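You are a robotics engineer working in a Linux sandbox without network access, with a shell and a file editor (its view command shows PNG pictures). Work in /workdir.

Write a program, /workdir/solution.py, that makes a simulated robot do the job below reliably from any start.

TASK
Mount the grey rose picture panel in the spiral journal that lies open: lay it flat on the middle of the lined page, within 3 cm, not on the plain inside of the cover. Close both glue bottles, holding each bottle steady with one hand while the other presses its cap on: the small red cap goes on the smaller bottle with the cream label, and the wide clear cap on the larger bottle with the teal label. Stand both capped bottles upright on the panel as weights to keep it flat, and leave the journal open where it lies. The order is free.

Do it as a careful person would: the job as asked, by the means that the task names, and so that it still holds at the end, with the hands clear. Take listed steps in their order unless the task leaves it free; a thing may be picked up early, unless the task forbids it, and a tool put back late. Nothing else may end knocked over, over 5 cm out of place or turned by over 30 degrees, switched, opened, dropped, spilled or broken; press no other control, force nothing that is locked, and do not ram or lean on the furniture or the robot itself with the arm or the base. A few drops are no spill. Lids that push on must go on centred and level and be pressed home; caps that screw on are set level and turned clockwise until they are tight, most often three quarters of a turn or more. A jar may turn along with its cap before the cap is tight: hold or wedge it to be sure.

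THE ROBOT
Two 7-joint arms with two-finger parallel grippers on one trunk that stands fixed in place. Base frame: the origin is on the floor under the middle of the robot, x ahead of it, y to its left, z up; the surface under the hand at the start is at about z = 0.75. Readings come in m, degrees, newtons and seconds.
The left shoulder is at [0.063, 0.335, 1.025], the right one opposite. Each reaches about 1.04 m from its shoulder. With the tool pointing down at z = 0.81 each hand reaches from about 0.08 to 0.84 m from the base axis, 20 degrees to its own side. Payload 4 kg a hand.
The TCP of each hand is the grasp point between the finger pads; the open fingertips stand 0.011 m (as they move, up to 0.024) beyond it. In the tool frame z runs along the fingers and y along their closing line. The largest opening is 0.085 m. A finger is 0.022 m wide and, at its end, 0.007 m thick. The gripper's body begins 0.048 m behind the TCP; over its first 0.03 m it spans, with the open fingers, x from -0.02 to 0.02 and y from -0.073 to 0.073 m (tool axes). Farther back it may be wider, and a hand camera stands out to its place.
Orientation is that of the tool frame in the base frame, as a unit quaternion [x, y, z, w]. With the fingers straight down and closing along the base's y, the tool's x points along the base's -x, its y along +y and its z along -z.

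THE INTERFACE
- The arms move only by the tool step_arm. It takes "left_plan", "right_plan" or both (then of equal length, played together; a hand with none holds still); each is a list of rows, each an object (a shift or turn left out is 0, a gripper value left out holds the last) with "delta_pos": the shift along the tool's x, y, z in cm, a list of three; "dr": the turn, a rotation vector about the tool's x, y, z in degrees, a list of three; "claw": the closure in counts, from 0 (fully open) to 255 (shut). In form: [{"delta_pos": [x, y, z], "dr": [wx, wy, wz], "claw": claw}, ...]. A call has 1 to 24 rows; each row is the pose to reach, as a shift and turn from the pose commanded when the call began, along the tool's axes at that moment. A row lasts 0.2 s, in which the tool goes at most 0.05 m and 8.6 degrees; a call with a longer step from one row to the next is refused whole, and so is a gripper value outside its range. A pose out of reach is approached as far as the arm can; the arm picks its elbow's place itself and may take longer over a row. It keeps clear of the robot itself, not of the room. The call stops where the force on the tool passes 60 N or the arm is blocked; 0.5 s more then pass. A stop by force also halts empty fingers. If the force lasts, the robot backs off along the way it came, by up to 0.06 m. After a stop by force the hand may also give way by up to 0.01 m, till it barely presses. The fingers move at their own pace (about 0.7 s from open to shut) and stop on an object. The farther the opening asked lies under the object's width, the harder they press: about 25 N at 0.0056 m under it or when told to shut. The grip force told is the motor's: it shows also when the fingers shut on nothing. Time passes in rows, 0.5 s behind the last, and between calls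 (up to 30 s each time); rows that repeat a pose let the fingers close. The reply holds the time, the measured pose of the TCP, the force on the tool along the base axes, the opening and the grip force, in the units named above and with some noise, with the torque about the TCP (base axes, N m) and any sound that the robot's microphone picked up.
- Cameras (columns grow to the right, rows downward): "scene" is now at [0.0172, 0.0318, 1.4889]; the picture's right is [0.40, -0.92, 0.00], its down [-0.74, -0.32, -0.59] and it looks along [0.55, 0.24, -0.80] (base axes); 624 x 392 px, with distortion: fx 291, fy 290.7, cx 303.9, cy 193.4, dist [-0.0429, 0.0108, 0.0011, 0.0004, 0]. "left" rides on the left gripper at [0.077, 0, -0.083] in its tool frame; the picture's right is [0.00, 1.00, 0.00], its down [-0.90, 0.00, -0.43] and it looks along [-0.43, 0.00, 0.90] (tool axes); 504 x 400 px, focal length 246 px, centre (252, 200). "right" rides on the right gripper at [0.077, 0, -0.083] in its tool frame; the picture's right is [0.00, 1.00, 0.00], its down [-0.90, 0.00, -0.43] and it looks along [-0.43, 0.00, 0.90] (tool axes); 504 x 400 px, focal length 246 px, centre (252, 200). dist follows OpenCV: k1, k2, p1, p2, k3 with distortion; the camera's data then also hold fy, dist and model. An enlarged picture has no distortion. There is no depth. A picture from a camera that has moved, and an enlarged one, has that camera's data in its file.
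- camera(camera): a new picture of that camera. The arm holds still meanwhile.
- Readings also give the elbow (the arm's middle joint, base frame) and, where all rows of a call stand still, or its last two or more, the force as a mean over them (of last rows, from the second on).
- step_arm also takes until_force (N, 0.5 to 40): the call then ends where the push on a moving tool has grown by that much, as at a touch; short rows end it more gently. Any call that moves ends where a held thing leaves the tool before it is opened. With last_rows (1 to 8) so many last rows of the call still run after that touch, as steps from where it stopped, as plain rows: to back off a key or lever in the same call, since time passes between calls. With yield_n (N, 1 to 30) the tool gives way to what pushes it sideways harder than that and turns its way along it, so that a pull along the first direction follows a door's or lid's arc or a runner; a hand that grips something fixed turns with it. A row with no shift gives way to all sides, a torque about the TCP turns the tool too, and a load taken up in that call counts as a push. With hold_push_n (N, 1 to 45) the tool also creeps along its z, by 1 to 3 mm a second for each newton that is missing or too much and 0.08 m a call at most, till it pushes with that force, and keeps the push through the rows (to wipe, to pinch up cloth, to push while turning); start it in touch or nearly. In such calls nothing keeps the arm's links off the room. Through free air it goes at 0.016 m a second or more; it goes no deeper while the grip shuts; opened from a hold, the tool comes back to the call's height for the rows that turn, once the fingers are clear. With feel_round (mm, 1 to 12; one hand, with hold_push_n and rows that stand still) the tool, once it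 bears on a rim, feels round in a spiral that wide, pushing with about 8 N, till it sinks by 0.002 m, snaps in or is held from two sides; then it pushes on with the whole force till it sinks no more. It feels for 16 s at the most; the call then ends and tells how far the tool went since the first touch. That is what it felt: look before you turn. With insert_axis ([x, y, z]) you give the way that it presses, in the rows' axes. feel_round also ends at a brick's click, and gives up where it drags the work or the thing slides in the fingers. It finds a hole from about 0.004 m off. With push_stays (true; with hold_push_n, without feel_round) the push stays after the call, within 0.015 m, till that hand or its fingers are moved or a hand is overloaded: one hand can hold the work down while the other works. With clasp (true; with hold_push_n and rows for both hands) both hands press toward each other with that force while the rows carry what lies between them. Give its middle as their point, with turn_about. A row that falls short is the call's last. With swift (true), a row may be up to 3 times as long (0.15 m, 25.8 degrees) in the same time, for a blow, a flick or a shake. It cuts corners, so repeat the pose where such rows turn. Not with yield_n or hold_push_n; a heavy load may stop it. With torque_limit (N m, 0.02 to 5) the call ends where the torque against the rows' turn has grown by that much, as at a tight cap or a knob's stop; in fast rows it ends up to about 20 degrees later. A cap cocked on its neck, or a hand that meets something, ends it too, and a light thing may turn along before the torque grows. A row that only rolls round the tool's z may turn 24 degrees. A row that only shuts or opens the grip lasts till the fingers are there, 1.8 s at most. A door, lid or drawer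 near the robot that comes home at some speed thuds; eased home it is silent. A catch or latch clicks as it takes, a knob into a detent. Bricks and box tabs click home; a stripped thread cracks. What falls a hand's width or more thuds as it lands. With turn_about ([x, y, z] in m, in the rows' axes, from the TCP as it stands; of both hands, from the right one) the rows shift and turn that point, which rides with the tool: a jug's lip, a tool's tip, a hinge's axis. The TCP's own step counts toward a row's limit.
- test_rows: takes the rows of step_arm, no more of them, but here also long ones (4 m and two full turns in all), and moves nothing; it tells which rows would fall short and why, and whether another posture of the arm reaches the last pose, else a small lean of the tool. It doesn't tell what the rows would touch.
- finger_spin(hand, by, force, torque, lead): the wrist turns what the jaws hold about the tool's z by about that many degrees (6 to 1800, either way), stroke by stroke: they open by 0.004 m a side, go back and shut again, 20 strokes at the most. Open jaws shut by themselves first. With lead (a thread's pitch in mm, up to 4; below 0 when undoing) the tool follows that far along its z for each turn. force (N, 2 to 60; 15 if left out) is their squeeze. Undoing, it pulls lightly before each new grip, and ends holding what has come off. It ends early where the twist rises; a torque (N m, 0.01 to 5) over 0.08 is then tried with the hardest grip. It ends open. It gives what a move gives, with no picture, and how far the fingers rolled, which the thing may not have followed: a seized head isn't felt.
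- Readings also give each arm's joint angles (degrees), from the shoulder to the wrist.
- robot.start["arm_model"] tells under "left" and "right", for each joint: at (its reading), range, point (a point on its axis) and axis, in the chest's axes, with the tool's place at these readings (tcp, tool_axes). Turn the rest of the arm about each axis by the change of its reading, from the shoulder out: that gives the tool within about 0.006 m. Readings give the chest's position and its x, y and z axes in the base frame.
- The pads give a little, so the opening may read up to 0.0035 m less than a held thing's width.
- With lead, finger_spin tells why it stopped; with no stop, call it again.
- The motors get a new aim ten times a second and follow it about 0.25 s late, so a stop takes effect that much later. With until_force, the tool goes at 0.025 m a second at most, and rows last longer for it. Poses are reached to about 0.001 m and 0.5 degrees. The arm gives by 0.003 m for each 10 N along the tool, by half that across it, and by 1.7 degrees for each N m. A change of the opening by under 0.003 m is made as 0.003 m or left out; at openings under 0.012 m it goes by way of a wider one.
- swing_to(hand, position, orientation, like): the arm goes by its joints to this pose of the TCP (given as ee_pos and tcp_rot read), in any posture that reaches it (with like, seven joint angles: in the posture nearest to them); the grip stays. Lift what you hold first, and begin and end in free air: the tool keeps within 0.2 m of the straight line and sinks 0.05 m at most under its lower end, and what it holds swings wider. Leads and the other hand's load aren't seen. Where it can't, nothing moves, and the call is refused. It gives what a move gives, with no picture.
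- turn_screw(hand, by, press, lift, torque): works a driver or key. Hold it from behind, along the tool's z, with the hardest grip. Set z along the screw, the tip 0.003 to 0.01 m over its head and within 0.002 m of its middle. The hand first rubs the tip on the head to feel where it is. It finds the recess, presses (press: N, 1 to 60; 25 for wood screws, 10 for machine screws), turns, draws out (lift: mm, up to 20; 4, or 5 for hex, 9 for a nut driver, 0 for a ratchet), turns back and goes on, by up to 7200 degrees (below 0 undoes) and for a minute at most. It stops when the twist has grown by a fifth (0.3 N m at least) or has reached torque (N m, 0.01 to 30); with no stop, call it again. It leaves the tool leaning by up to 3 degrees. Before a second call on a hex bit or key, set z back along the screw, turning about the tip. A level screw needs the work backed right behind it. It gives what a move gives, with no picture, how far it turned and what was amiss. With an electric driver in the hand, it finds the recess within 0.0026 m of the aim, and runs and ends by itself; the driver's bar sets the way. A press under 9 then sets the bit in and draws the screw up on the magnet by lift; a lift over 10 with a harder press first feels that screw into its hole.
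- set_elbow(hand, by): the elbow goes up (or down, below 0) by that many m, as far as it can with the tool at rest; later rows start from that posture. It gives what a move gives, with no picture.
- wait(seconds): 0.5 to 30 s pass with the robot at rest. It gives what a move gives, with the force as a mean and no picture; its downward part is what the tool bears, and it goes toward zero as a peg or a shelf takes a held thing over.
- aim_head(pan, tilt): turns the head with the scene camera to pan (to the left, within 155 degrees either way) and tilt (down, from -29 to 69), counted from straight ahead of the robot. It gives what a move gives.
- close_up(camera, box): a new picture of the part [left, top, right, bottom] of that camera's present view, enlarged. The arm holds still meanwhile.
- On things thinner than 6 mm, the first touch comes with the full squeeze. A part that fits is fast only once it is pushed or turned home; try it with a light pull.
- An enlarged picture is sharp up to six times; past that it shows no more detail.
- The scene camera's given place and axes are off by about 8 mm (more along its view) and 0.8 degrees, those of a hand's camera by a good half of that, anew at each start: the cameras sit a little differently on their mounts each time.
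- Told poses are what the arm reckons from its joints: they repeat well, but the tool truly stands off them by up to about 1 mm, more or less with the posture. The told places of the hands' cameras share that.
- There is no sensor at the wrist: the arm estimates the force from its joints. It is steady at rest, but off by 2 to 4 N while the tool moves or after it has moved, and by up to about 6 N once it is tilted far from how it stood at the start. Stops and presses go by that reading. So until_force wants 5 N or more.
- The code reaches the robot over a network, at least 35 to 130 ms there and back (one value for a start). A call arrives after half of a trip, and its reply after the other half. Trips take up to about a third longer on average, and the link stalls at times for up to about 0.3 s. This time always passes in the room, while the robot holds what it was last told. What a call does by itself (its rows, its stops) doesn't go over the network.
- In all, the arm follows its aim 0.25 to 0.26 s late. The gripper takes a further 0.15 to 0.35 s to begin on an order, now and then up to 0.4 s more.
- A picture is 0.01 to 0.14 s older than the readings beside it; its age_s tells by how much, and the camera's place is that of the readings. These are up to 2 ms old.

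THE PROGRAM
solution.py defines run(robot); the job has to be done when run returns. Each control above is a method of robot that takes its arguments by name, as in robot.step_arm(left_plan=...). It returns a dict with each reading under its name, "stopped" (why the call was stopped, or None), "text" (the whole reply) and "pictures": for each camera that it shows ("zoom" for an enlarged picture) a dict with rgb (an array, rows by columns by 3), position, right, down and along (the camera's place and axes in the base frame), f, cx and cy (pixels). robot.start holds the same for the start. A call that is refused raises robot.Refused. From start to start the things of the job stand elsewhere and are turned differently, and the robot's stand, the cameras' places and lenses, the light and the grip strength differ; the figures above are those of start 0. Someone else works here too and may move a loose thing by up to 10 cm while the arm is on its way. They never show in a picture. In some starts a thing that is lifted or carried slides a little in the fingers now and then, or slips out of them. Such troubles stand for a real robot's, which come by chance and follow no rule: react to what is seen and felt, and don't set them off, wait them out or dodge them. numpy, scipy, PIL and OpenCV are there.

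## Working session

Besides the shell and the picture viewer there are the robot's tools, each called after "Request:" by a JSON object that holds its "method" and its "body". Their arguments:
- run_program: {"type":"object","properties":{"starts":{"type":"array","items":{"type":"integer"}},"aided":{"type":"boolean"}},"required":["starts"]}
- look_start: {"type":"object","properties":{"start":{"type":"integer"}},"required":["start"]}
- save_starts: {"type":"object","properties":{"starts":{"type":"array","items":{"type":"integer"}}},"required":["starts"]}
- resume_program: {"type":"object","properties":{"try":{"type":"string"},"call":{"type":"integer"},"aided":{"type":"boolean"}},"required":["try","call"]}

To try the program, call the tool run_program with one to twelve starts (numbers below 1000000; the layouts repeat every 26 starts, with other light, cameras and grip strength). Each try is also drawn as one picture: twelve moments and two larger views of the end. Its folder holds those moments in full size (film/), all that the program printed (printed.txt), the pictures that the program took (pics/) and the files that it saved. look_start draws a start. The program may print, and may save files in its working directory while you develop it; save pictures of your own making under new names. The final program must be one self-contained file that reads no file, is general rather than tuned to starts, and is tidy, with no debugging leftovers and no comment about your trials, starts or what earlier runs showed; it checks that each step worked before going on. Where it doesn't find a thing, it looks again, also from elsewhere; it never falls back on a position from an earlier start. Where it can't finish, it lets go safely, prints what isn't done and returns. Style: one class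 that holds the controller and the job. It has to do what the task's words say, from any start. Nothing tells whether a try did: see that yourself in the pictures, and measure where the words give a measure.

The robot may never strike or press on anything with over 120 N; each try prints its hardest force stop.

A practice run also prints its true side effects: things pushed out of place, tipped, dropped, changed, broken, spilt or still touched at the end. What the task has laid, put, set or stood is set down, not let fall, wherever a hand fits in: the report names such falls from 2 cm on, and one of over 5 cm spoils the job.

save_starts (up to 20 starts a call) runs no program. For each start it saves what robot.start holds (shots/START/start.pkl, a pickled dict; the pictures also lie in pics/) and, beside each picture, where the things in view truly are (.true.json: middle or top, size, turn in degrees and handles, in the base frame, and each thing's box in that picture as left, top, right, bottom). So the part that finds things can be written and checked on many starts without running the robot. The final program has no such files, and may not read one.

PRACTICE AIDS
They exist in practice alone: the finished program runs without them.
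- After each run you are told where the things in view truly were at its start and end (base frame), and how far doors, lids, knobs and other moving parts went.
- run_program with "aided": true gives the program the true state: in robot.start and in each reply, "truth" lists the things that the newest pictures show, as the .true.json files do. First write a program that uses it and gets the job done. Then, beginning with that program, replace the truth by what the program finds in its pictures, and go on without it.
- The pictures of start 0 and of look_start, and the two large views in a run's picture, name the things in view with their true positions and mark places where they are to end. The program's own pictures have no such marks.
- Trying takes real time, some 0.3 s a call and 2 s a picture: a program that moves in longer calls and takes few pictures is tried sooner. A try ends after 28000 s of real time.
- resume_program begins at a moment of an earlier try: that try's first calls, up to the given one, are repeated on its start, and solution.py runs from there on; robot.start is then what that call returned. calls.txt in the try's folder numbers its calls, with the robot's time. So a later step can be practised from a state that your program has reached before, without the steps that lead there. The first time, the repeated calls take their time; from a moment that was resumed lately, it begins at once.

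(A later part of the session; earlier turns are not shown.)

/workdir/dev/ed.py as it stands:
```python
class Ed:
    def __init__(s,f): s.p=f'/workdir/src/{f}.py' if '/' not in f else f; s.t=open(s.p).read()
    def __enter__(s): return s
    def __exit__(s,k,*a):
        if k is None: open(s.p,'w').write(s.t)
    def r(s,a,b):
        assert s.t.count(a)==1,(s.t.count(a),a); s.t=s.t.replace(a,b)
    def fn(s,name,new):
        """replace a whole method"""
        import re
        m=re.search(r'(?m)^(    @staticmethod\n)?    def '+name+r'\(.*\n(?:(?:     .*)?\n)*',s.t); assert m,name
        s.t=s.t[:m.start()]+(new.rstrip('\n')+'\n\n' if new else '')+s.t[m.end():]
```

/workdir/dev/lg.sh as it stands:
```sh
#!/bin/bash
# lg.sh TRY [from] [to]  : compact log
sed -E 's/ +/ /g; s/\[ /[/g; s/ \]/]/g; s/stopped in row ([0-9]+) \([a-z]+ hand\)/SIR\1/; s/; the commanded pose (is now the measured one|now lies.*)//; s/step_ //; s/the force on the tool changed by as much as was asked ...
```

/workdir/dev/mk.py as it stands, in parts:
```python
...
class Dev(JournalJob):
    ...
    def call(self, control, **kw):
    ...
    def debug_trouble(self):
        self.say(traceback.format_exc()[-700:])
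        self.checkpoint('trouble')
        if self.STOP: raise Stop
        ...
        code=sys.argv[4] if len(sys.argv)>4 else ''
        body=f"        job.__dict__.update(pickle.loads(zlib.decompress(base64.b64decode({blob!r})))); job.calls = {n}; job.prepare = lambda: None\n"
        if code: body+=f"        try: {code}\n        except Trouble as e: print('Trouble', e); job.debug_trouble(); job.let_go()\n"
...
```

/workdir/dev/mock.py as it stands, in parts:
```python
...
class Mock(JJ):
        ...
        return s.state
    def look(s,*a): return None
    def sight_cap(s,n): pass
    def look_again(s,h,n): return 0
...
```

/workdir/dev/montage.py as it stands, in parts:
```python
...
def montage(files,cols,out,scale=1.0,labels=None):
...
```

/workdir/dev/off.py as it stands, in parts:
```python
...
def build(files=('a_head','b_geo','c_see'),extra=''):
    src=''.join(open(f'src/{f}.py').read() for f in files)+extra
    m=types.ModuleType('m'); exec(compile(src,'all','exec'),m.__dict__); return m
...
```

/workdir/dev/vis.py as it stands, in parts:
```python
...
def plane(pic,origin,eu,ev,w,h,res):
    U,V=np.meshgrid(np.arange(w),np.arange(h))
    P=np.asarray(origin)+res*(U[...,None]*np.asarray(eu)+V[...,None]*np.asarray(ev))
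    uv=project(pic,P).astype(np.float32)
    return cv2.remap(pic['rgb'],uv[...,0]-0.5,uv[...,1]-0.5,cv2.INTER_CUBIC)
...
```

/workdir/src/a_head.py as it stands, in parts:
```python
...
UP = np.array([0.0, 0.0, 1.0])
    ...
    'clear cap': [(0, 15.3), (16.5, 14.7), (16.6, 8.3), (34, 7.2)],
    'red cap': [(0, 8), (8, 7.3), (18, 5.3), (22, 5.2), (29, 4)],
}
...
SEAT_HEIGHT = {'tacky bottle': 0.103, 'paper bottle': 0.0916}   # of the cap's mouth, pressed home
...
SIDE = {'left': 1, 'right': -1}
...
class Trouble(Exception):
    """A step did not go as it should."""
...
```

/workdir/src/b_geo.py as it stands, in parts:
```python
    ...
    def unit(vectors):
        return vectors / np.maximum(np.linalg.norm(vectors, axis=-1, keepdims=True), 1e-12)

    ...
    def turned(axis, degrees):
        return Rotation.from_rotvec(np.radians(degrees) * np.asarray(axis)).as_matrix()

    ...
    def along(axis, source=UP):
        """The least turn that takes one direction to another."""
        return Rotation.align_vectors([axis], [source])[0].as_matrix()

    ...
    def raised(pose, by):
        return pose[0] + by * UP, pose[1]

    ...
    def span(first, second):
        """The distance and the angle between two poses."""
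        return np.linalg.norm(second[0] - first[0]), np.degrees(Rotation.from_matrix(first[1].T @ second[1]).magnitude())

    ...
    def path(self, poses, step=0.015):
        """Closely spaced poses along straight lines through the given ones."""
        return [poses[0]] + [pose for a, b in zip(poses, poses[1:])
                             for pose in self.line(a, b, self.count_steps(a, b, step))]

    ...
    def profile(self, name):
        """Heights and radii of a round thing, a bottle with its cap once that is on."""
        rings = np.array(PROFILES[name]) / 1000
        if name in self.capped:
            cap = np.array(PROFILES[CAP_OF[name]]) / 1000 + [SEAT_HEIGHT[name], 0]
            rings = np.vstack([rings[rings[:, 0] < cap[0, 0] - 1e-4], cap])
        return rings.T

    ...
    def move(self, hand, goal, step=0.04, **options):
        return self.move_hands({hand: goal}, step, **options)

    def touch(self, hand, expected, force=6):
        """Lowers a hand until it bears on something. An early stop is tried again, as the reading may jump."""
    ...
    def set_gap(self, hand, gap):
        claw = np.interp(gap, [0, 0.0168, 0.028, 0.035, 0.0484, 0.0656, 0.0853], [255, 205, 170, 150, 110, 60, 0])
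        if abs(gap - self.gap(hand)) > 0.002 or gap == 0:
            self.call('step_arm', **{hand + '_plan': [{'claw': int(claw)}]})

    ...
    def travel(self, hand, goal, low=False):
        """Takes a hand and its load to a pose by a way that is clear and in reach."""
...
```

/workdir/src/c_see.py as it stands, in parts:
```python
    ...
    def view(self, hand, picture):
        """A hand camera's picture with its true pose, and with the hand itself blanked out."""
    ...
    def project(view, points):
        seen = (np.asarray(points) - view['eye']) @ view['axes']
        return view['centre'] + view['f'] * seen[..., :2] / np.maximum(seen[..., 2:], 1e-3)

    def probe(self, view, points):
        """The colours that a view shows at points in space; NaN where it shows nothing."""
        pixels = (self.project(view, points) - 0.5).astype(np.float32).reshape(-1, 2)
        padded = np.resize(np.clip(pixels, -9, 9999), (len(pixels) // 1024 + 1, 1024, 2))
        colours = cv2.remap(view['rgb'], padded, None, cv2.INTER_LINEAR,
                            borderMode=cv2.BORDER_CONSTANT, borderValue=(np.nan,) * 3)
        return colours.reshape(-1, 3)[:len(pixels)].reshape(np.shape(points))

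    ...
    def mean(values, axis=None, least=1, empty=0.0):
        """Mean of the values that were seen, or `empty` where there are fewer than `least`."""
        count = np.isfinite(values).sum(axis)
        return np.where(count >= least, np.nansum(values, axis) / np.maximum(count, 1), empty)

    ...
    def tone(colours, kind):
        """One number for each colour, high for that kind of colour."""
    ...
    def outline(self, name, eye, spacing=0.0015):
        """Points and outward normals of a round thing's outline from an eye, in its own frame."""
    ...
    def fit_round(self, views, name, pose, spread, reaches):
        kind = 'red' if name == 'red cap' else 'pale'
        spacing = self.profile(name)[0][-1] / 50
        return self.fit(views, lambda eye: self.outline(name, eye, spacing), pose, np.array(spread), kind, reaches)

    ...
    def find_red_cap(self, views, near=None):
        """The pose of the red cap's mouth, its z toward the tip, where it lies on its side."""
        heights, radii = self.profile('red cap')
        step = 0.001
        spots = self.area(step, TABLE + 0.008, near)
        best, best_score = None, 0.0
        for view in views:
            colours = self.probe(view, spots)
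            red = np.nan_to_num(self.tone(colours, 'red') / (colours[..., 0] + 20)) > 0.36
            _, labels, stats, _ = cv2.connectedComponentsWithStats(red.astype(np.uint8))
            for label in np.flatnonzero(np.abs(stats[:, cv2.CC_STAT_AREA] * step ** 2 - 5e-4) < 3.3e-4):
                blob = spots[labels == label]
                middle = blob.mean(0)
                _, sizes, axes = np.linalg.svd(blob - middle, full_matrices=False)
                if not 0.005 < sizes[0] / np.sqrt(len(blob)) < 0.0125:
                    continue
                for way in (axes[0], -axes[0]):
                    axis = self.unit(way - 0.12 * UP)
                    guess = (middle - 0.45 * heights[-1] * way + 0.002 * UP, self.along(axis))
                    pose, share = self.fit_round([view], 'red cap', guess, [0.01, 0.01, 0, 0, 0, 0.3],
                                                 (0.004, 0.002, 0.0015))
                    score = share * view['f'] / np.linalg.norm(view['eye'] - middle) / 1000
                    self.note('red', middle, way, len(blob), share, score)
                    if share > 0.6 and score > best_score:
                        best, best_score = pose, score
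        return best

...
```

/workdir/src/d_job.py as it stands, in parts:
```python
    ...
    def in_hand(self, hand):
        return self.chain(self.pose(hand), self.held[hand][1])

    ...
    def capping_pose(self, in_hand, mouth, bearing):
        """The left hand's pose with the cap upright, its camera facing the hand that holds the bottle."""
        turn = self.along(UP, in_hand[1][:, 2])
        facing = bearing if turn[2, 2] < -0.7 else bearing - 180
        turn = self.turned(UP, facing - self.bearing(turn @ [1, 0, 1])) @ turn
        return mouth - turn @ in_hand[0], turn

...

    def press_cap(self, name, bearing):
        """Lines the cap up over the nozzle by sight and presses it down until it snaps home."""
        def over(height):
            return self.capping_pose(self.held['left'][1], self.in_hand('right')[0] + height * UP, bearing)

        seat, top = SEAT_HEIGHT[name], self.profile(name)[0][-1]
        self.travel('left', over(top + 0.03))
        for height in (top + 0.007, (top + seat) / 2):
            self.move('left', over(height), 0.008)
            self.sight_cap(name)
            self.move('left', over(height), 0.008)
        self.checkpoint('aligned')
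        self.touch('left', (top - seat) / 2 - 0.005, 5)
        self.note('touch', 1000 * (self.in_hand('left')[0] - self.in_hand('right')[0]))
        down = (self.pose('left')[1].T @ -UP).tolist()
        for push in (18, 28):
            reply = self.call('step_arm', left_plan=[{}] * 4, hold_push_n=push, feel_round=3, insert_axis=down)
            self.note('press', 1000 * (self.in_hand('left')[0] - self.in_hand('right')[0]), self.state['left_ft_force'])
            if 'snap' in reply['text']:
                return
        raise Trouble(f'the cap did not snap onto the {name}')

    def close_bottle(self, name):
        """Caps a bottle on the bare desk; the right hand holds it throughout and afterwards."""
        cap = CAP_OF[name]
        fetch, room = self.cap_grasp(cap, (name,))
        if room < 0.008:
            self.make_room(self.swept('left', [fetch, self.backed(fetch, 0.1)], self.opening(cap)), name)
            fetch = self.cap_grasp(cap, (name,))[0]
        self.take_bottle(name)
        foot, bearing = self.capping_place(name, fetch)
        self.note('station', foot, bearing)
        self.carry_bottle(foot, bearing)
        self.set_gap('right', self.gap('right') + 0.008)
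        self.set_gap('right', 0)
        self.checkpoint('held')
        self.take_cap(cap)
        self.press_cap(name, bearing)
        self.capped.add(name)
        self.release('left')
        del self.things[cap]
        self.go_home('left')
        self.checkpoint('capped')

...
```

```bash
cd /workdir && cat dev/montage.py | head -20; P=runs/012_start0/pics; python3 dev/montage.py v/m.png 2 1 $P/115_zoom.png $P/116_zoom.png $P/120_zoom.png $P/121_zoom.png
```

```text
import sys,cv2,numpy as np
def montage(files,cols,out,scale=1.0,labels=None):
    ims=[cv2.imread(f) if isinstance(f,str) else f for f in files]
    ims=[cv2.resize(i,None,fx=scale,fy=scale,interpolation=cv2.INTER_CUBIC if scale>1 else cv2.INTER_AREA) for i in ims]
    h=max(i.shape[0] for i in ims); w=max(i.shape[1] for i in ims)
    rows=(len(ims)+cols-1)//cols
    M=np.zeros((rows*h,cols*w,3),np.uint8)
    for k,i in enumerate(ims):
        if i.ndim==2: i=cv2.cvtColor(i,cv2.COLOR_GRAY2BGR)
        y,x=(k//cols)*h,(k%cols)*w
        M[y:y+i.shape[0],x:x+i.shape[1]]=i
        l=labels[k] if labels else (files[k].split('/')[-1] if isinstance(files[k],str) else '')
        if l:
            cv2.putText(M,str(l),(x+3,y+13),cv2.FONT_HERSHEY_SIMPLEX,0.45,(0,0,0),3)
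            cv2.putText(M,str(l),(x+3,y+13),cv2.FONT_HERSHEY_SIMPLEX,0.45,(0,255,255),1)
    cv2.imwrite(out,M)
if __name__=='__main__':
    montage(sys.argv[4:],int(sys.argv[2]),sys.argv[1],float(sys.argv[3]))
```

View /workdir/v/m.png

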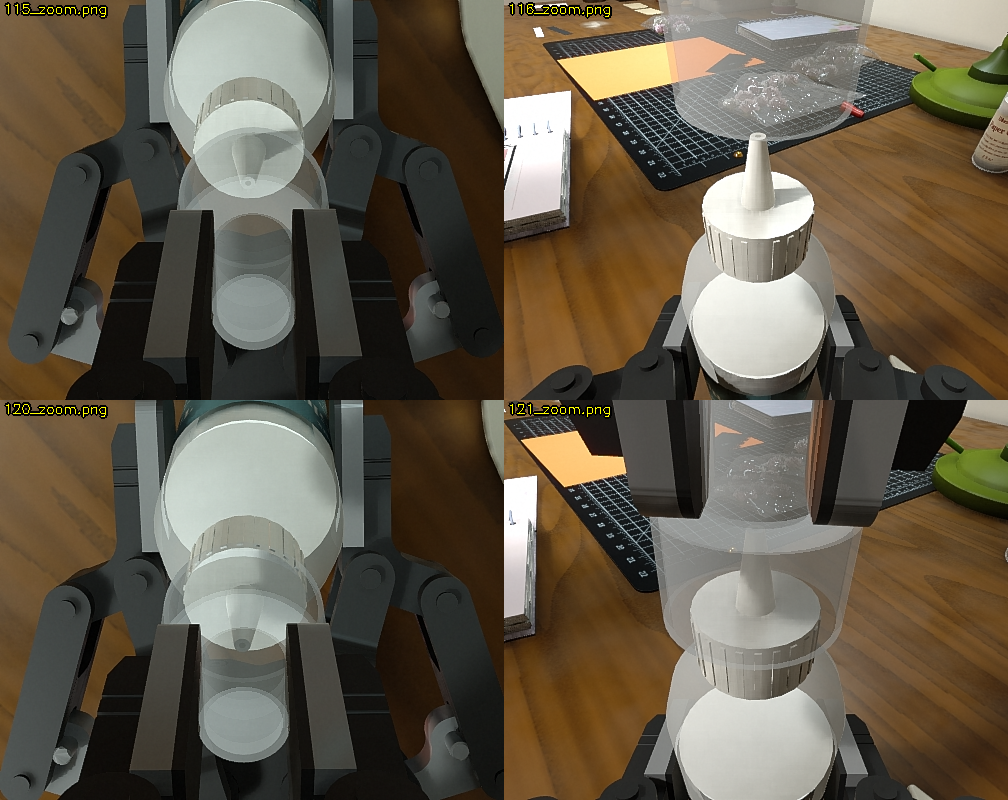

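```bash
cd /workdir && cat dev/off.py dev/vis.py | head -80; P=runs/012_start0/pics; python3 dev/montage.py v/m.png 2 1 $P/085_zoom.png $P/087_zoom.png $P/103_zoom.png $P/105_zoom.png $P/076_zoom.png $P/017_zoom.png
```

```text
import sys,pickle,types,time,numpy as np,cv2
sys.path.insert(0,'dev')
np.set_printoptions(precision=4,suppress=True,linewidth=200)
def build(files=('a_head','b_geo','c_see'),extra=''):
    src=''.join(open(f'src/{f}.py').read() for f in files)+extra
    m=types.ModuleType('m'); exec(compile(src,'all','exec'),m.__dict__); return m
EXTRA='''
    verbose=False
    def note(self,*a):
        if self.verbose: print('    ',*[np.round(v,3) if not isinstance(v,str) else v for v in a])
'''
def job(m,start):
    return m.JournalJob(types.SimpleNamespace(start=start))
import numpy as np, cv2, json
def load(path):
    path=path.replace('.png','')
    d=json.load(open(path+'.json'))
    for k in ['position','right','down','along','dist']:
        if k in d: d[k]=np.array(d[k],float)
    d['rgb']=cv2.imread(path+'.png')[:,:,::-1].copy()
    return d
def project(pic,P):
    d=np.asarray(P,float)-pic['position']; z=d@pic['along']
    x,y=(d@pic['right'])/z,(d@pic['down'])/z
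    if 'dist' in pic:
        k1,k2,p1,p2,k3=pic['dist']; r2=x*x+y*y; s=1+k1*r2+k2*r2**2+k3*r2**3
        x,y=x*s+2*p1*x*y+p2*(r2+2*x*x), y*s+p1*(r2+2*y*y)+2*p2*x*y
    uv=np.stack([pic['cx']+pic['f']*x,pic['cy']+pic.get('fy',pic['f'])*y],-1)
    uv[z<=0.01]=-1e4
    return uv
def ray(pic,u,v):
    x,y=(u-pic['cx'])/pic['f'],(v-pic['cy'])/pic.get('fy',pic['f'])
    if 'dist' in pic:
        x,y=cv2.undistortPoints(np.array([[[x,y]]],float),np.eye(3),pic['dist'])[0,0]
    r=pic['along']+x*pic['right']+y*pic['down']; return r/np.linalg.norm(r)
def onz(pic,u,v,z):
    r=ray(pic,u,v); return pic['position']+r*(z-pic['position'][2])/r[2]
def tri(obs):
    A=np.zeros((3,3));b=np.zeros(3)
    for pic,u,v in obs:
        r=ray(pic,u,v);M=np.eye(3)-np.outer(r,r);A+=M;b+=M@pic['position']
    return np.linalg.solve(A,b)
def plane(pic,origin,eu,ev,w,h,res):
    U,V=np.meshgrid(np.arange(w),np.arange(h))
    P=np.asarray(origin)+res*(U[...,None]*np.asarray(eu)+V[...,None]*np.asarray(ev))
    uv=project(pic,P).astype(np.float32)
    return cv2.remap(pic['rgb'],uv[...,0]-0.5,uv[...,1]-0.5,cv2.INTER_CUBIC)
def ortho(pic,x1,y1,x0,y0,z,res):
    return plane(pic,[x1,y1,z],[0,-1,0],[-1,0,0],int((y1-y0)/res),int((x1-x0)/res),res)
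def side(pic,c,z0,z1,half,res):
    d=np.array([c[0],c[1],0])-pic['position']*[1,1,0]; d/=np.linalg.norm(d)
    e=np.array([d[1],-d[0],0])
    return plane(pic,np.array([c[0],c[1],z1])-half*e,e,[0,0,-1],int(2*half/res),int((z1-z0)/res),res)
def grid(im,step,off=(0,0),col=(255,255,0),lab=None):
    im=im.copy(); o=im.copy()
    for k,x in enumerate(np.arange(off[0],im.shape[1],step)): cv2.line(o,(int(round(x)),0),(int(round(x)),im.shape[0]),col,1)
    for k,y in enumerate(np.arange(off[1],im.shape[0],step)): cv2.line(o,(0,int(round(y))),(im.shape[1],int(round(y))),col,1)
    return cv2.addWeighted(im,0.7,o,0.3,0)
def save(p,im): cv2.imwrite(p,im[:,:,::-1] if im.ndim==3 else im)
```

View /workdir/v/m.png

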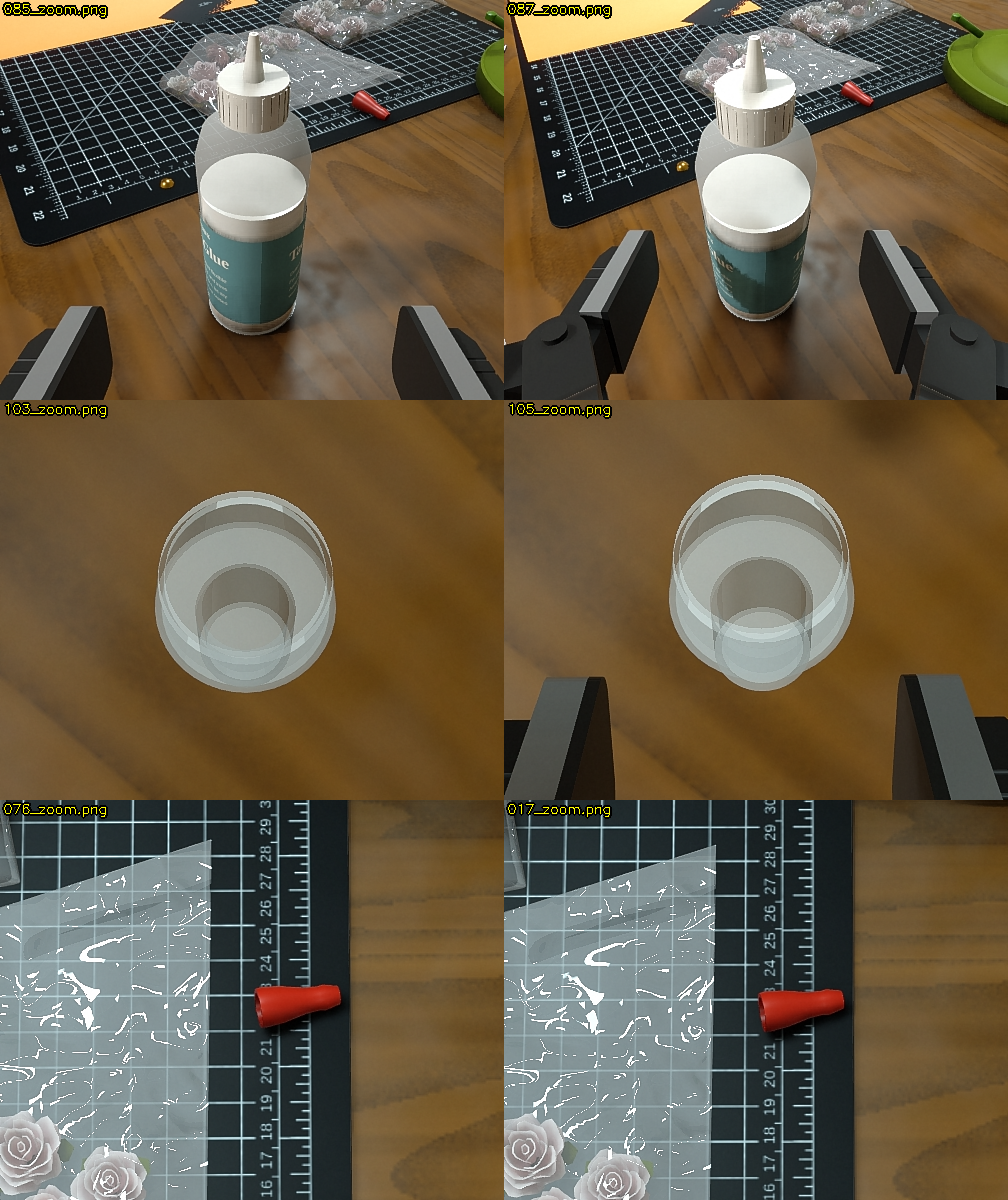

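```bash
cd /workdir && cat > dev/cp.py <<'E'
import sys; sys.path.insert(0,'dev')
from off import *
import zlib,glob,vis
def load(run,n):
    m=build(('a_head','b_geo','c_see','d_job'))
    class J(m.JournalJob):
        verbose=True
        def note(s,*a):
            if s.verbose: print('    ',*[np.round(v,3) if not isinstance(v,(str,type(None))) else v for v in a])
        def checkpoint(s,*a): pass
    d=pickle.loads(zlib.decompress(open(glob.glob(f'runs/{run}/cp_{n:03d}*.pkl')[0],'rb').read()))
    j=J(types.SimpleNamespace(start=d['job']['state'])); j.__dict__.update(d['job'])
    V=[dict(v,rgb=v['rgb'].astype(np.float32)) for v in d['views'] or []]
    return m,j,V,d['truth']
def pic(j,run,name,hand): return j.view(hand,vis.load(f'runs/{run}/pics/{name}'))
def draw(j,v,items,scale=2,crop=None):
    im=np.nan_to_num(v.get('whole',v['rgb']),nan=0).clip(0,255).astype(np.uint8)[...,::-1]
    im=cv2.resize(im,None,fx=scale,fy=scale,interpolation=cv2.INTER_CUBIC); allp=[]
    for (name,pose,col) in items:
        p=name if not isinstance(name,str) else j.outline(name,pose[1].T@(v['eye']-pose[0]),0.001)[0]
        for u in j.project(v,pose[0]+p@pose[1].T)*scale: cv2.circle(im,(int(u[0]),int(u[1])),1,col,-1); allp.append(u)
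    if crop:
        c=np.mean(allp,0).astype(int); x=int(np.clip(c[0]-crop//2,0,im.shape[1]-crop)); y=int(np.clip(c[1]-crop//2,0,im.shape[0]-crop)); im=im[y:y+crop,x:x+crop]
    return im
E
cat > dev/t1.py <<'E'
from cp import *
from montage import montage
m,j,V,T=load('012_start0',63)
v=pic(j,'012_start0','076_zoom','left')
P=j.things['red cap']; print(P[0],P[1][:,2], v['eye'], v['f'])
ims=[draw(j,v,[('red cap',P,(0,255,0))],4,500)]
for sp in ([0.01,0.01,0,0,0,0.3],[0.01,0.01,0.01,0.1,0.1,0.3]):
    Q,s=j.fit_round([v],'red cap',P,sp,(0.004,0.002,0.0015)); print(Q[0],Q[1][:,2],s); ims.append(draw(j,v,[('red cap',Q,(0,255,0))],4,500))
t=j.tone(v['whole'],'red'); v2=dict(v,whole=np.dstack([t*2]*3)); ims.append(draw(j,v2,[('red cap',Q,(0,255,0))],4,500))
montage(ims,2,'v/m.png')
E
python3 dev/t1.py
```

```text
[0.8115 0.2417 0.76  ] [ 0.1721 -0.9779 -0.1191] [0.6181 0.2201 1.2023] 1360.8
[0.8129 0.2415 0.76  ] [ 0.1174 -0.9859 -0.1191] 0.16826923076923078
[0.8211 0.2414 0.737 ] [ 0.2364 -0.9585 -0.1592] 0.9766355140186916
```

View /workdir/v/m.png

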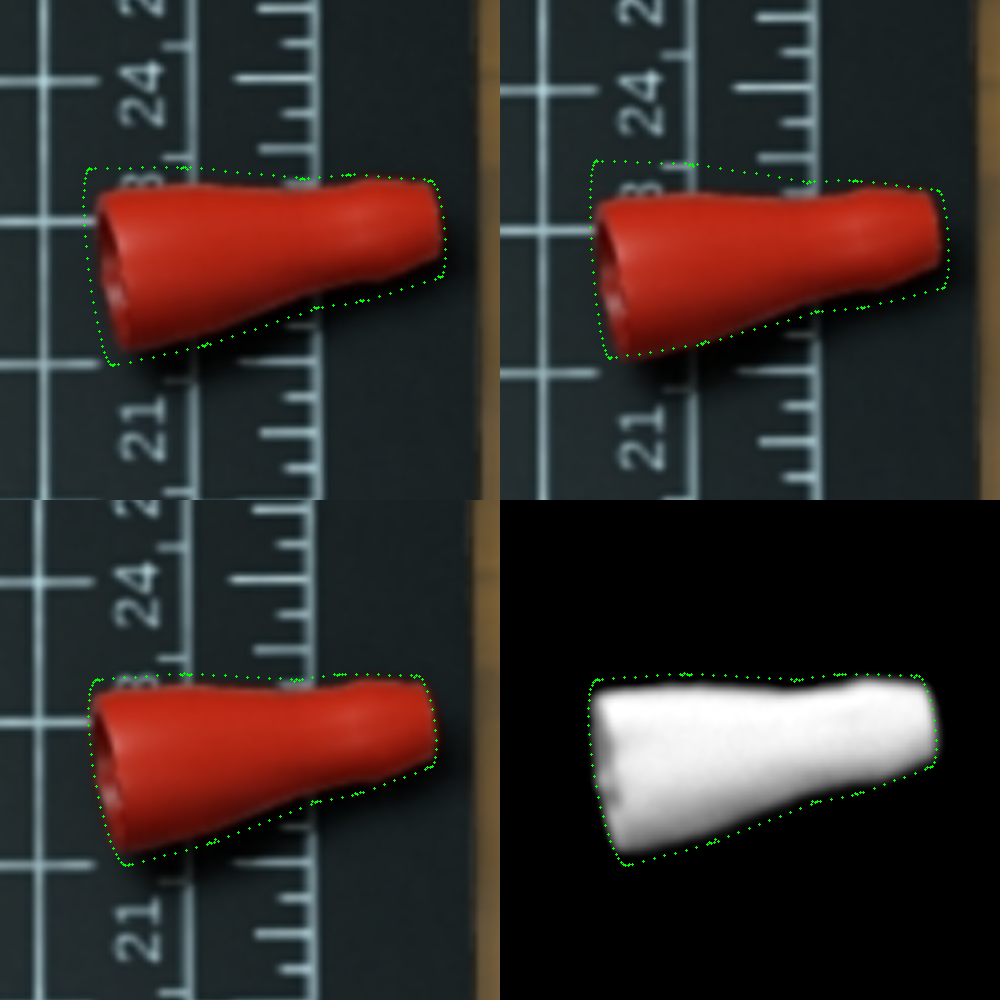

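```bash
cd /workdir && cat > dev/t1.py <<'E'
from cp import *
m,j,V,T=load('012_start0',63)
v=pic(j,'012_start0','076_zoom','left')
c=np.array([0.8135,0.2275,0.758]); ax=j.turned(m.UP,-77)[:,0]
ray=j.unit(c-v['eye']); ax=j.unit(ax-0.1*m.UP); side=j.unit(np.cross(ray,ax))
for s in np.arange(-0.017,0.018,0.001):
    t=np.arange(-0.012,0.012,0.00005); col=j.probe(v,c+s*ax+t[:,None]*side); r=col[:,0]-col[:,1]
    k=np.flatnonzero(r/(col[:,0]+20)>0.3)
    if len(k): print('%.0f'%(s*1000),'r %.2f mid %.2f'%((t[k[-1]]-t[k[0]])*500,(t[k[-1]]+t[k[0]])*500),end=' | ')
E
python3 dev/t1.py
```

```text
-14 r 5.80 mid -0.50 | -13 r 6.65 mid -0.85 | -12 r 6.77 mid -0.78 | -11 r 6.75 mid -0.65 | -10 r 6.62 mid -0.63 | -9 r 6.60 mid -0.65 | -8 r 6.47 mid -0.63 | -7 r 6.52 mid -0.68 | -6 r 6.35 mid -0.55 | -5 r 6.17 mid -0.58 | -4 r 6.10 mid -0.65 | -3 r 5.85 mid -0.65 | -2 r 5.62 mid -0.68 | -1 r 5.40 mid -0.65 | 0 r 5.22 mid -0.63 | 1 r 5.07 mid -0.58 | 2 r 4.72 mid -0.53 | 3 r 4.45 mid -0.50 | 4 r 4.35 mid -0.45 | 5 r 4.32 mid -0.43 | 6 r 4.40 mid -0.55 | 7 r 4.37 mid -0.53 | 8 r 4.40 mid -0.55 | 9 r 4.50 mid -0.55 | 10 r 4.47 mid -0.53 | 11 r 4.27 mid -0.48 | 12 r 4.05 mid -0.50 | 13 r 3.80 mid -0.45 | 14 r 3.52 mid -0.43 | 15 r 2.90 mid -0.45 | 
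```

```bash
cd /workdir && python3 - <<'E'
import sys; sys.path.insert(0,'dev')
from ed import Ed
with Ed('a_head') as e:
    e.r("[(0, 8), (8, 7.3), (18, 5.3), (22, 5.2), (29, 4)]","[(0, 6.8), (7, 6.35), (17.5, 4.3), (23.5, 4.45), (28, 3.5)]")
with Ed('c_see') as e:
    e.r("axis = self.unit(way - 0.12 * UP)","axis = self.unit(way - 0.1 * UP)")
    e.r("way + 0.002 * UP, self.along(axis))","way + 0.001 * UP, self.along(axis))")
    e.r("step ** 2 - 5e-4) < 3.3e-4)","step ** 2 - 4.7e-4) < 3.3e-4)")
with Ed('d_job') as e:
    e.fn('sight_cap','''    def sight_load(self, hand, doubt):
        """Measures how a hand's load sits between the fingers, as it may have slid in their plane."""
        name, was = self.held[hand]
        top = self.profile(name)[0][-1]
        origin, turn = self.in_hand(hand)
        view = self.look(hand, origin + (top - min(top / 2, 0.025)) * turn[:, 2], 0.07)
        view['eye'], view['axes'] = self.mount[hand]
        if name == 'red cap':
            view['rgb'] = view['whole']
        self.checkpoint('sight', [view])
        spread = [doubt, 0.001, doubt, 0.02, 25 * doubt, 0.02]
        seen, share = self.fit_round([view], name, was, spread, (0.005, 0.0025, 0.0012))
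        self.note('sight', name, 1000 * (seen[0] - was[0]), self.span(seen, was)[1], share)
        if share > 0.6:
            self.held[hand] = (name, seen)
        return share > 0.6
''')
    e.fn('press_cap','''    def press_cap(self, name, bearing):
        """Lines the cap up over the nozzle by sight and presses it down until it snaps home."""
        def over(height, aside=0.0):
            mouth = self.in_hand('right')[0] + height * UP + aside * self.turned(UP, bearing)[:, 1]
            return self.capping_pose(self.held['left'][1], mouth, bearing)

        seat, top = SEAT_HEIGHT[name], self.profile(name)[0][-1]
        for _ in range(3):
            self.travel('left', over(top + 0.02, 0.06))
            self.sight_load('left', 0.004)
            self.move('left', over(top + 0.012), 0.015)
            self.move('left', over(top - 0.003), 0.008)
            self.checkpoint('aligned', [self.look(hand, self.in_hand('left')[0], 0.075) for hand in SIDE])
            self.touch('left', top - seat - 0.008, 5)
            self.note('touch', 1000 * (self.in_hand('left')[0] - self.in_hand('right')[0]))
            down = (self.pose('left')[1].T @ -UP).tolist()
            for push in (18, 28):
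                reply = self.call('step_arm', left_plan=[{}] * 4, hold_push_n=push, feel_round=3, insert_axis=down)
                self.note('press', 1000 * (self.in_hand('left')[0] - self.in_hand('right')[0]), self.state['left_ft_force'])
                if 'snap' in reply['text']:
                    return
            self.checkpoint('pressed', [self.look(hand, self.in_hand('left')[0], 0.075) for hand in SIDE])
            self.debug_trouble()
            self.move('left', self.raised(self.pose('left'), top - seat + 0.02), 0.008)
        raise Trouble(f'the cap did not snap onto the {name}')
''')
    e.r("""        self.set_gap('right', 0)
        self.checkpoint('held')
""","""        self.set_gap('right', 0)
        self.checkpoint('held')
        self.sight_load('right', 0.002)
""")
with Ed('dev/mock.py') as e:
    e.r("def sight_cap(s,n): pass","def sight_load(s,*n): return True")
    e.r("def look(s,*a): return None","def look(s,*a): return None")
E
python3 dev/t_see.py r 'range(12)' | cut -c1-150; python3 dev/mock.py 'range(26)' '[None]' | grep -v OK; python3 dev/mk.py stop 012_start0 079 "job.sight_load('right',0.002); job.take_cap('clear cap'); job.press_cap('tacky bottle',55); job.capped.add('tacky bottle'); job.release('left'); del job.things['clear cap']; job.go_home('left'); job.stand_on_panel('tacky bottle')"
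```

```text
0 True red [-1.7, 0.4] -77 0.6s
1 True red [0.6, 1.1] -79 0.5s
2 True red [-3.3, 0.5] -79 0.5s
3 True red [-3.0, 4.0] -79 0.5s
4 True red [-6.2, -0.2] -78 0.6s
5 True red [-1.0, 2.0] -76 0.5s
6 True red [3.5, -2.3] -77 0.5s
7 True red [-3.9, -0.1] -78 0.5s
8 True red [0.0, 1.6] -78 0.5s
9 True red [2.6, 1.6] -76 0.6s
10 True red [3.4, 0.7] -78 0.5s
11 True red [-2.2, 9.2] -80 0.5s
resume at call 79
1359 lines
```

Request:
{"method": "resume_program", "body": {"try": "012_start0", "call": 79, "aided": true}}

```text
start 0: the program crashed; ended at 130 s after 1 calls; force stops 0; side effects: tacky glue is still touched; picture: runs/013_start0/film.png
truly, at the start (base frame, m): rose picture panel middle [0.479, -0.063, 0.751], turned -90.0 degrees; first chipboard page of the brown journal middle [0.41, 0.302, 0.765], turned to -0.0 degrees (shut 0.0, open 180.0); paper glue bottle middle [0.842, 0.072, 0.806], turned -89.0 degrees; tacky glue bottle middle [0.653, 0.118, 0.815], turned -111.0 degrees; second chipboard page of the brown journal middle [0.411, 0.302, 0.762], turned to -0.0 degrees (shut 0.0, open 180.0); third chipboard page of the brown journal middle [0.411, 0.302, 0.76], turned to -0.0 degrees (shut 0.0, open 180.0); fourth chipboard page of the brown journal middle [0.41, 0.302, 0.758], turned to -0.0 degrees (shut 0.0, open 180.0); fifth chipboard page of the brown journal middle [0.411, 0.302, 0.756], turned to -0.0 degrees (shut 0.0, open 180.0); sixth chipboard page of the brown journal middle [0.411, 0.302, 0.753], turned to -0.0 degrees (shut 0.0, open 180.0); brown spiral journal middle [0.412, 0.31, 0.761], turned -102.0 degrees; brown journal cover middle [0.442, 0.451, 0.751], turned to 180.0 degrees (shut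 0.0, open 180.0); ivory paper rosebud middle [0.706, 0.324, 0.757], turned -12.0 degrees; clear glue cap middle [0.52, 0.15, 0.767], turned -90.0 degrees; small pale pink paper rose middle [0.716, 0.299, 0.759], turned 89.0 degrees; small pale pink paper rose middle [0.728, 0.328, 0.759], turned -120.0 degrees; bone folder middle [0.595, -0.083, 0.752], turned 82.0 degrees
truly, at the end (base frame, m): rose picture panel middle [0.406, 0.3, 0.766], turned -102.0 degrees; first chipboard page of the brown journal middle [0.41, 0.302, 0.765], turned to -0.0 degrees (shut 0.0, open 180.0); paper glue bottle middle [0.842, 0.072, 0.806], turned -89.0 degrees; tacky glue bottle middle [0.54, 0.025, 0.815], turned -115.0 degrees; clear glue cap middle [0.52, 0.15, 0.767], turned -90.0 degrees; bone folder middle [0.595, -0.083, 0.752], turned 82.0 degrees; eraser middle [0.7, -0.085, 0.756], turned -70.0 degrees; gold stud middle [0.651, 0.221, 0.754], turned -90.0 degrees; pencil middle [0.575, -0.27, 0.754], turned -87.0 degrees; second chipboard page of the brown journal middle [0.411, 0.302, 0.762], turned to -0.0 degrees (shut 0.0, open 180.0); fourth chipboard page of the brown journal middle [0.41, 0.302, 0.758], turned to -0.0 degrees (shut 0.0, open 180.0); third chipboard page of the brown journal middle [0.411, 0.302, 0.76], turned to -0.0 degrees (shut 0.0, open 180.0); fifth chipboard page of the brown journal middle [0.411, 0.302, 0.756], turned to -0.0 degrees (shut 0.0, open 180.0); sixth chipboard page of the brown journal middle [0.411, 0.302, 0.753], turned to -0.0 degrees (shut 0.0, open 180.0); brown spiral journal middle [0.412, 0.31, 0.761], turned -102.0 degrees; small pale pink paper rose middle [0.716, 0.299, 0.759], turned 89.0 degrees
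truly, parts that move: first chipboard page of the brown journal turns from 0 (shut) to 180 (open) degrees: -0 at the start, -0 to -0 on the way, -0 at the end; second chipboard page of the brown journal turns from 0 (shut) to 180 (open) degrees: -0 at the start, -0 to -0 on the way, -0 at the end; third chipboard page of the brown journal turns from 0 (shut) to 180 (open) degrees: -0 at the start, -0 to -0 on the way, -0 at the end; fourth chipboard page of the brown journal turns from 0 (shut) to 180 (open) degrees: -0 at the start, -0 to -0 on the way, -0 at the end; fifth chipboard page of the brown journal turns from 0 (shut) to 180 (open) degrees: -0 at the start, -0 to -0 on the way, -0 at the end; sixth chipboard page of the brown journal turns from 0 (shut) to 180 (open) degrees: -0 at the start, -0 to -0 on the way, -0 at the end; brown journal cover turns from 0 (shut) to 180 (open) degrees: 180 at the start, 180 to 180 on the way, 180 at the end; lamp shade turns from -35 (shut) to 20 (open) degrees: 0 at the start, 0 to 0 on the way, 0 at the end
Traceback (most recent call last):
  File "solution.py", line 1355, in run
    try: job.sight_load('right',0.002); job.take_cap('clear cap'); job.press_cap('tacky bottle',55); job.capped.add('tacky bottle'); job.release('left'); del job.things['clear cap']; job.go_home('left'); job.stand_on_panel('tacky bottle')
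         ~~~~~~~~~~~~~~^^^^^^^^^^^^^^^
  File "solution.py", line 1158, in sight_load
    self.checkpoint('sight', [view])
    ~~~~~~~~~~~~~~~^^^^^^^^^^^^^^^^^
  File "solution.py", line 1346, in checkpoint
    open('cp_%03d_%s.pkl' % (self.calls, tag), 'wb').write(zlib.compress(pickle.dumps({'job': d, 'views': pack, 'truth': dict(self.truth)}), 1))
                                                                         ~~~~~~~~~~~~^^^^^^^^^^^^^^^^^^^^^^^^^^^^^^^^^^^^^^^^^^^^^^^^^^^^^^
AttributeError: Can't get local object 'run.<locals>.<lambda>'
```

```bash
cd /workdir && sed -i 's/job.prepare = lambda: None/Dev.prepare = lambda s: None/' dev/mk.py && python3 dev/mk.py stop 012_start0 079 "job.sight_load('right',0.002); job.take_cap('clear cap'); job.press_cap('tacky bottle',55); job.capped.add('tacky bottle'); job.release('left'); del job.things['clear cap']; job.go_home('left'); job.stand_on_panel('tacky bottle')"
```

```text
resume at call 79
1359 lines
```

Request:
{"method": "resume_program", "body": {"try": "012_start0", "call": 79, "aided": true}}

```text
start 0: the program ran to its end; ended at 180 s after 25 calls; force stops 0; side effects: tacky glue is still touched; tacky glue/cap is still touched; picture: runs/014_start0/film.png
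truly, at the start (base frame, m): rose picture panel middle [0.479, -0.063, 0.751], turned -90.0 degrees; first chipboard page of the brown journal middle [0.41, 0.302, 0.765], turned to -0.0 degrees (shut 0.0, open 180.0); paper glue bottle middle [0.842, 0.072, 0.806], turned -89.0 degrees; tacky glue bottle middle [0.653, 0.118, 0.815], turned -111.0 degrees; second chipboard page of the brown journal middle [0.411, 0.302, 0.762], turned to -0.0 degrees (shut 0.0, open 180.0); third chipboard page of the brown journal middle [0.411, 0.302, 0.76], turned to -0.0 degrees (shut 0.0, open 180.0); fourth chipboard page of the brown journal middle [0.41, 0.302, 0.758], turned to -0.0 degrees (shut 0.0, open 180.0); fifth chipboard page of the brown journal middle [0.411, 0.302, 0.756], turned to -0.0 degrees (shut 0.0, open 180.0); sixth chipboard page of the brown journal middle [0.411, 0.302, 0.753], turned to -0.0 degrees (shut 0.0, open 180.0); brown spiral journal middle [0.412, 0.31, 0.761], turned -102.0 degrees; brown journal cover middle [0.442, 0.451, 0.751], turned to 180.0 degrees (shut 0.0, open 180.0); ivory paper rosebud middle [0.706, 0.324, 0.757], turned -12.0 degrees; clear glue cap middle [0.52, 0.15, 0.767], turned -90.0 degrees; small pale pink paper rose middle [0.716, 0.299, 0.759], turned 89.0 degrees; small pale pink paper rose middle [0.728, 0.328, 0.759], turned -120.0 degrees; bone folder middle [0.595, -0.083, 0.752], turned 82.0 degrees
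truly, at the end (base frame, m): rose picture panel middle [0.406, 0.3, 0.766], turned -102.0 degrees; first chipboard page of the brown journal middle [0.41, 0.302, 0.765], turned to -0.0 degrees (shut 0.0, open 180.0); paper glue bottle middle [0.842, 0.072, 0.806], turned -89.0 degrees; tacky glue bottle middle [0.539, 0.024, 0.815], turned -115.0 degrees; clear glue cap middle [0.54, 0.027, 0.87], turned -96.0 degrees; bone folder middle [0.595, -0.083, 0.752], turned 82.0 degrees; eraser middle [0.7, -0.085, 0.756], turned -70.0 degrees; pencil middle [0.575, -0.27, 0.754], turned -87.0 degrees; second chipboard page of the brown journal middle [0.411, 0.302, 0.762], turned to -0.0 degrees (shut 0.0, open 180.0); fourth chipboard page of the brown journal middle [0.41, 0.302, 0.758], turned to -0.0 degrees (shut 0.0, open 180.0); third chipboard page of the brown journal middle [0.411, 0.302, 0.76], turned to -0.0 degrees (shut 0.0, open 180.0); fifth chipboard page of the brown journal middle [0.411, 0.302, 0.756], turned to -0.0 degrees (shut 0.0, open 180.0); sixth chipboard page of the brown journal middle [0.411, 0.302, 0.753], turned to -0.0 degrees (shut 0.0, open 180.0); brown spiral journal middle [0.412, 0.31, 0.761], turned -102.0 degrees; small pale pink paper rose middle [0.716, 0.299, 0.759], turned 89.0 degrees; small pale pink paper rose middle [0.75, 0.288, 0.759], turned 96.0 degrees
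truly, parts that move: first chipboard page of the brown journal turns from 0 (shut) to 180 (open) degrees: -0 at the start, -0 to -0 on the way, -0 at the end; second chipboard page of the brown journal turns from 0 (shut) to 180 (open) degrees: -0 at the start, -0 to -0 on the way, -0 at the end; third chipboard page of the brown journal turns from 0 (shut) to 180 (open) degrees: -0 at the start, -0 to -0 on the way, -0 at the end; fourth chipboard page of the brown journal turns from 0 (shut) to 180 (open) degrees: -0 at the start, -0 to -0 on the way, -0 at the end; fifth chipboard page of the brown journal turns from 0 (shut) to 180 (open) degrees: -0 at the start, -0 to -0 on the way, -0 at the end; sixth chipboard page of the brown journal turns from 0 (shut) to 180 (open) degrees: -0 at the start, -0 to -0 on the way, -0 at the end; brown journal cover turns from 0 (shut) to 180 (open) degrees: 180 at the start, 180 to 180 on the way, 180 at the end
stopped for debugging
calls 104 time 180.2
```

```bash
cd /workdir && dev/lg.sh 014_start0 80 81 260;  dev/lg.sh 014_start0 93 110 260; P=runs/014_start0/pics; ls $P/*zoom.png | tr '\n' ' '; python3 dev/montage.py v/m.png 2 1 $(ls $P/*zoom.png | tail -7 | sed -n '1p;4,7p') $(ls $P/*zoom.png | head -1)
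```

```text
[80 t130] == checkpoint sight
[80 t130] sight tacky bottle [0.167 0.143 1.693] 1.354 0.264
[81 t132] left [0.46 0.4 1.08] q [-16 13 -7 86 2 81 8] F [-1.0, 0.6, 0.9] gap 0.0352 
[93 t144] left [0.493 0.061 0.977] q [31 30 -2 79 2 71 -88] F [-0.1, 2.4, 1.9] gap 0.0136 H[-1 -2 0]/0 
[94 t145] left [0.492 0.06 0.943] q [31 32 -2 82 1 66 -88] F [-1.0, 1.2, 1.5] gap 0.0136 H[-1 -1 0]/0 
[95 t145] == checkpoint sight
[95 t145] sight clear cap [-5.483 -0.269 13.627] 11.262 0.645
[96 t147] left [0.552 0.038 0.946] q [22 42 -6 65 -8 75 -79] F [-1.3, 1.9, 0.8] gap 0.0136 H[6 7 12]/12 
[97 t148] left [0.551 0.039 0.932] q [21 42 -8 67 -6 72 -79] F [-0.6, 0.9, 2.1] gap 0.0136 H[6 7 13]/11 
[99 t148] == checkpoint aligned
[100 t150] left [0.552 0.039 0.907] q [21 44 -7 69 -6 69 -79] F [-0.8, 2.5, 3.4] gap 0.0152 H[6 7 12]/12 SIR9: touch
[100 t150] touch [0.433 0.304 103.551]
[101 t163] left [0.546 0.036 0.894] q [20 44 -8 72 -9 67 -78] F [0.5, -0.2, 3.2] gap 0.0136 H[5 6 11]/8 the left tool went since the first touch: [-0.0055, -0.003, -0.012] | SIR4: it sank and bears again, or is held from two sides
[101 t163] press [-5.628 -5.143 91.751] [0.5 -0.2 3.2]
[102 t180] left [0.545 0.035 0.894] q [21 44 -7 72 -9 66 -77] F [1.8, 2.6, 7.4] gap 0.0136 H[5 6 12]/7 the left tool went since the first touch: [-0.0017, -0.0008, -0.0002]
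[102 t180] press [-5.734 -4.871 91.541] [1.8 2.6 7.4]
[104 t180] == checkpoint pressed
[104 t180] NoneType: None

[104 t180] == checkpoint trouble
runs/014_start0/pics/100_zoom.png runs/014_start0/pics/105_zoom.png runs/014_start0/pics/108_zoom.png runs/014_start0/pics/117_zoom.png runs/014_start0/pics/120_zoom.png runs/014_start0/pics/121_zoom.png runs/014_start0/pics/127_zoom.png runs/014_start0/pics/128_zoom.png 
```

View /workdir/v/m.png

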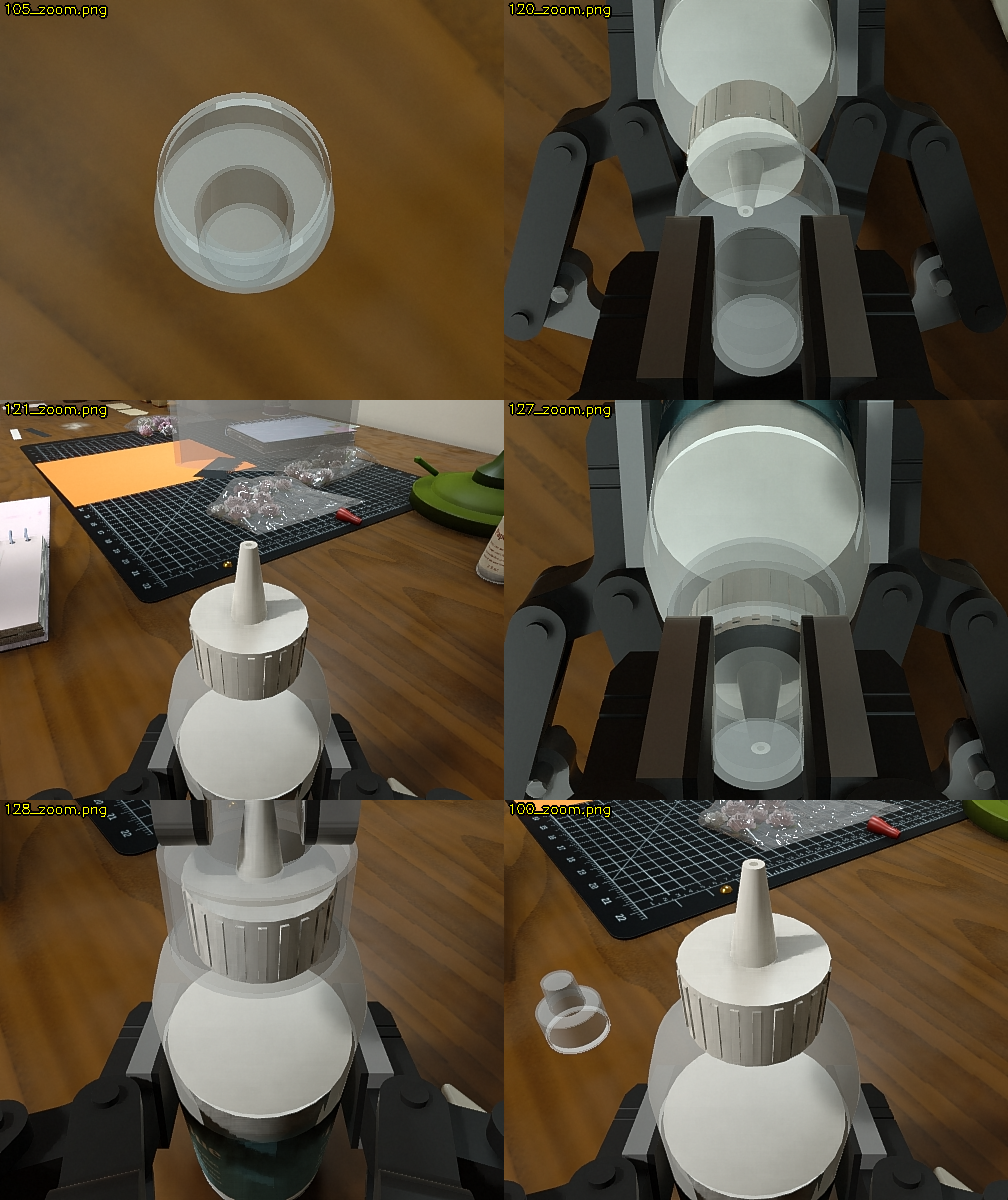

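```bash
cd /workdir && cat > dev/t1.py <<'E'
from cp import *
from montage import montage
m,j,V,T=load('014_start0',95)
v=V[0]; P=j.held['left'][1]; print(P[0])
Q,s=j.fit_round([v],'clear cap',P,[0.004,0.001,0.004,0.02,0.1,0.02],(0.005,0.0025,0.0012))
ims=[draw(j,v,[('clear cap',P,(0,255,0)),('clear cap',Q,(0,0,255))],2,700)]
m,j,V,T=load('014_start0',80)
v=V[0]; P=j.held['right'][1]
Q,s=j.fit_round([v],'tacky bottle',P,[0.002,0.001,0.002,0.02,0.05,0.02],(0.005,0.0025,0.0012))
ims.append(draw(j,v,[('tacky bottle',P,(0,255,0)),('tacky bottle',Q,(0,0,255))],2)[:700,150:850])
montage(ims,2,'v/m.png')
E
python3 dev/t1.py
```

```text
[-0.0004 -0.0001  0.042 ]
```

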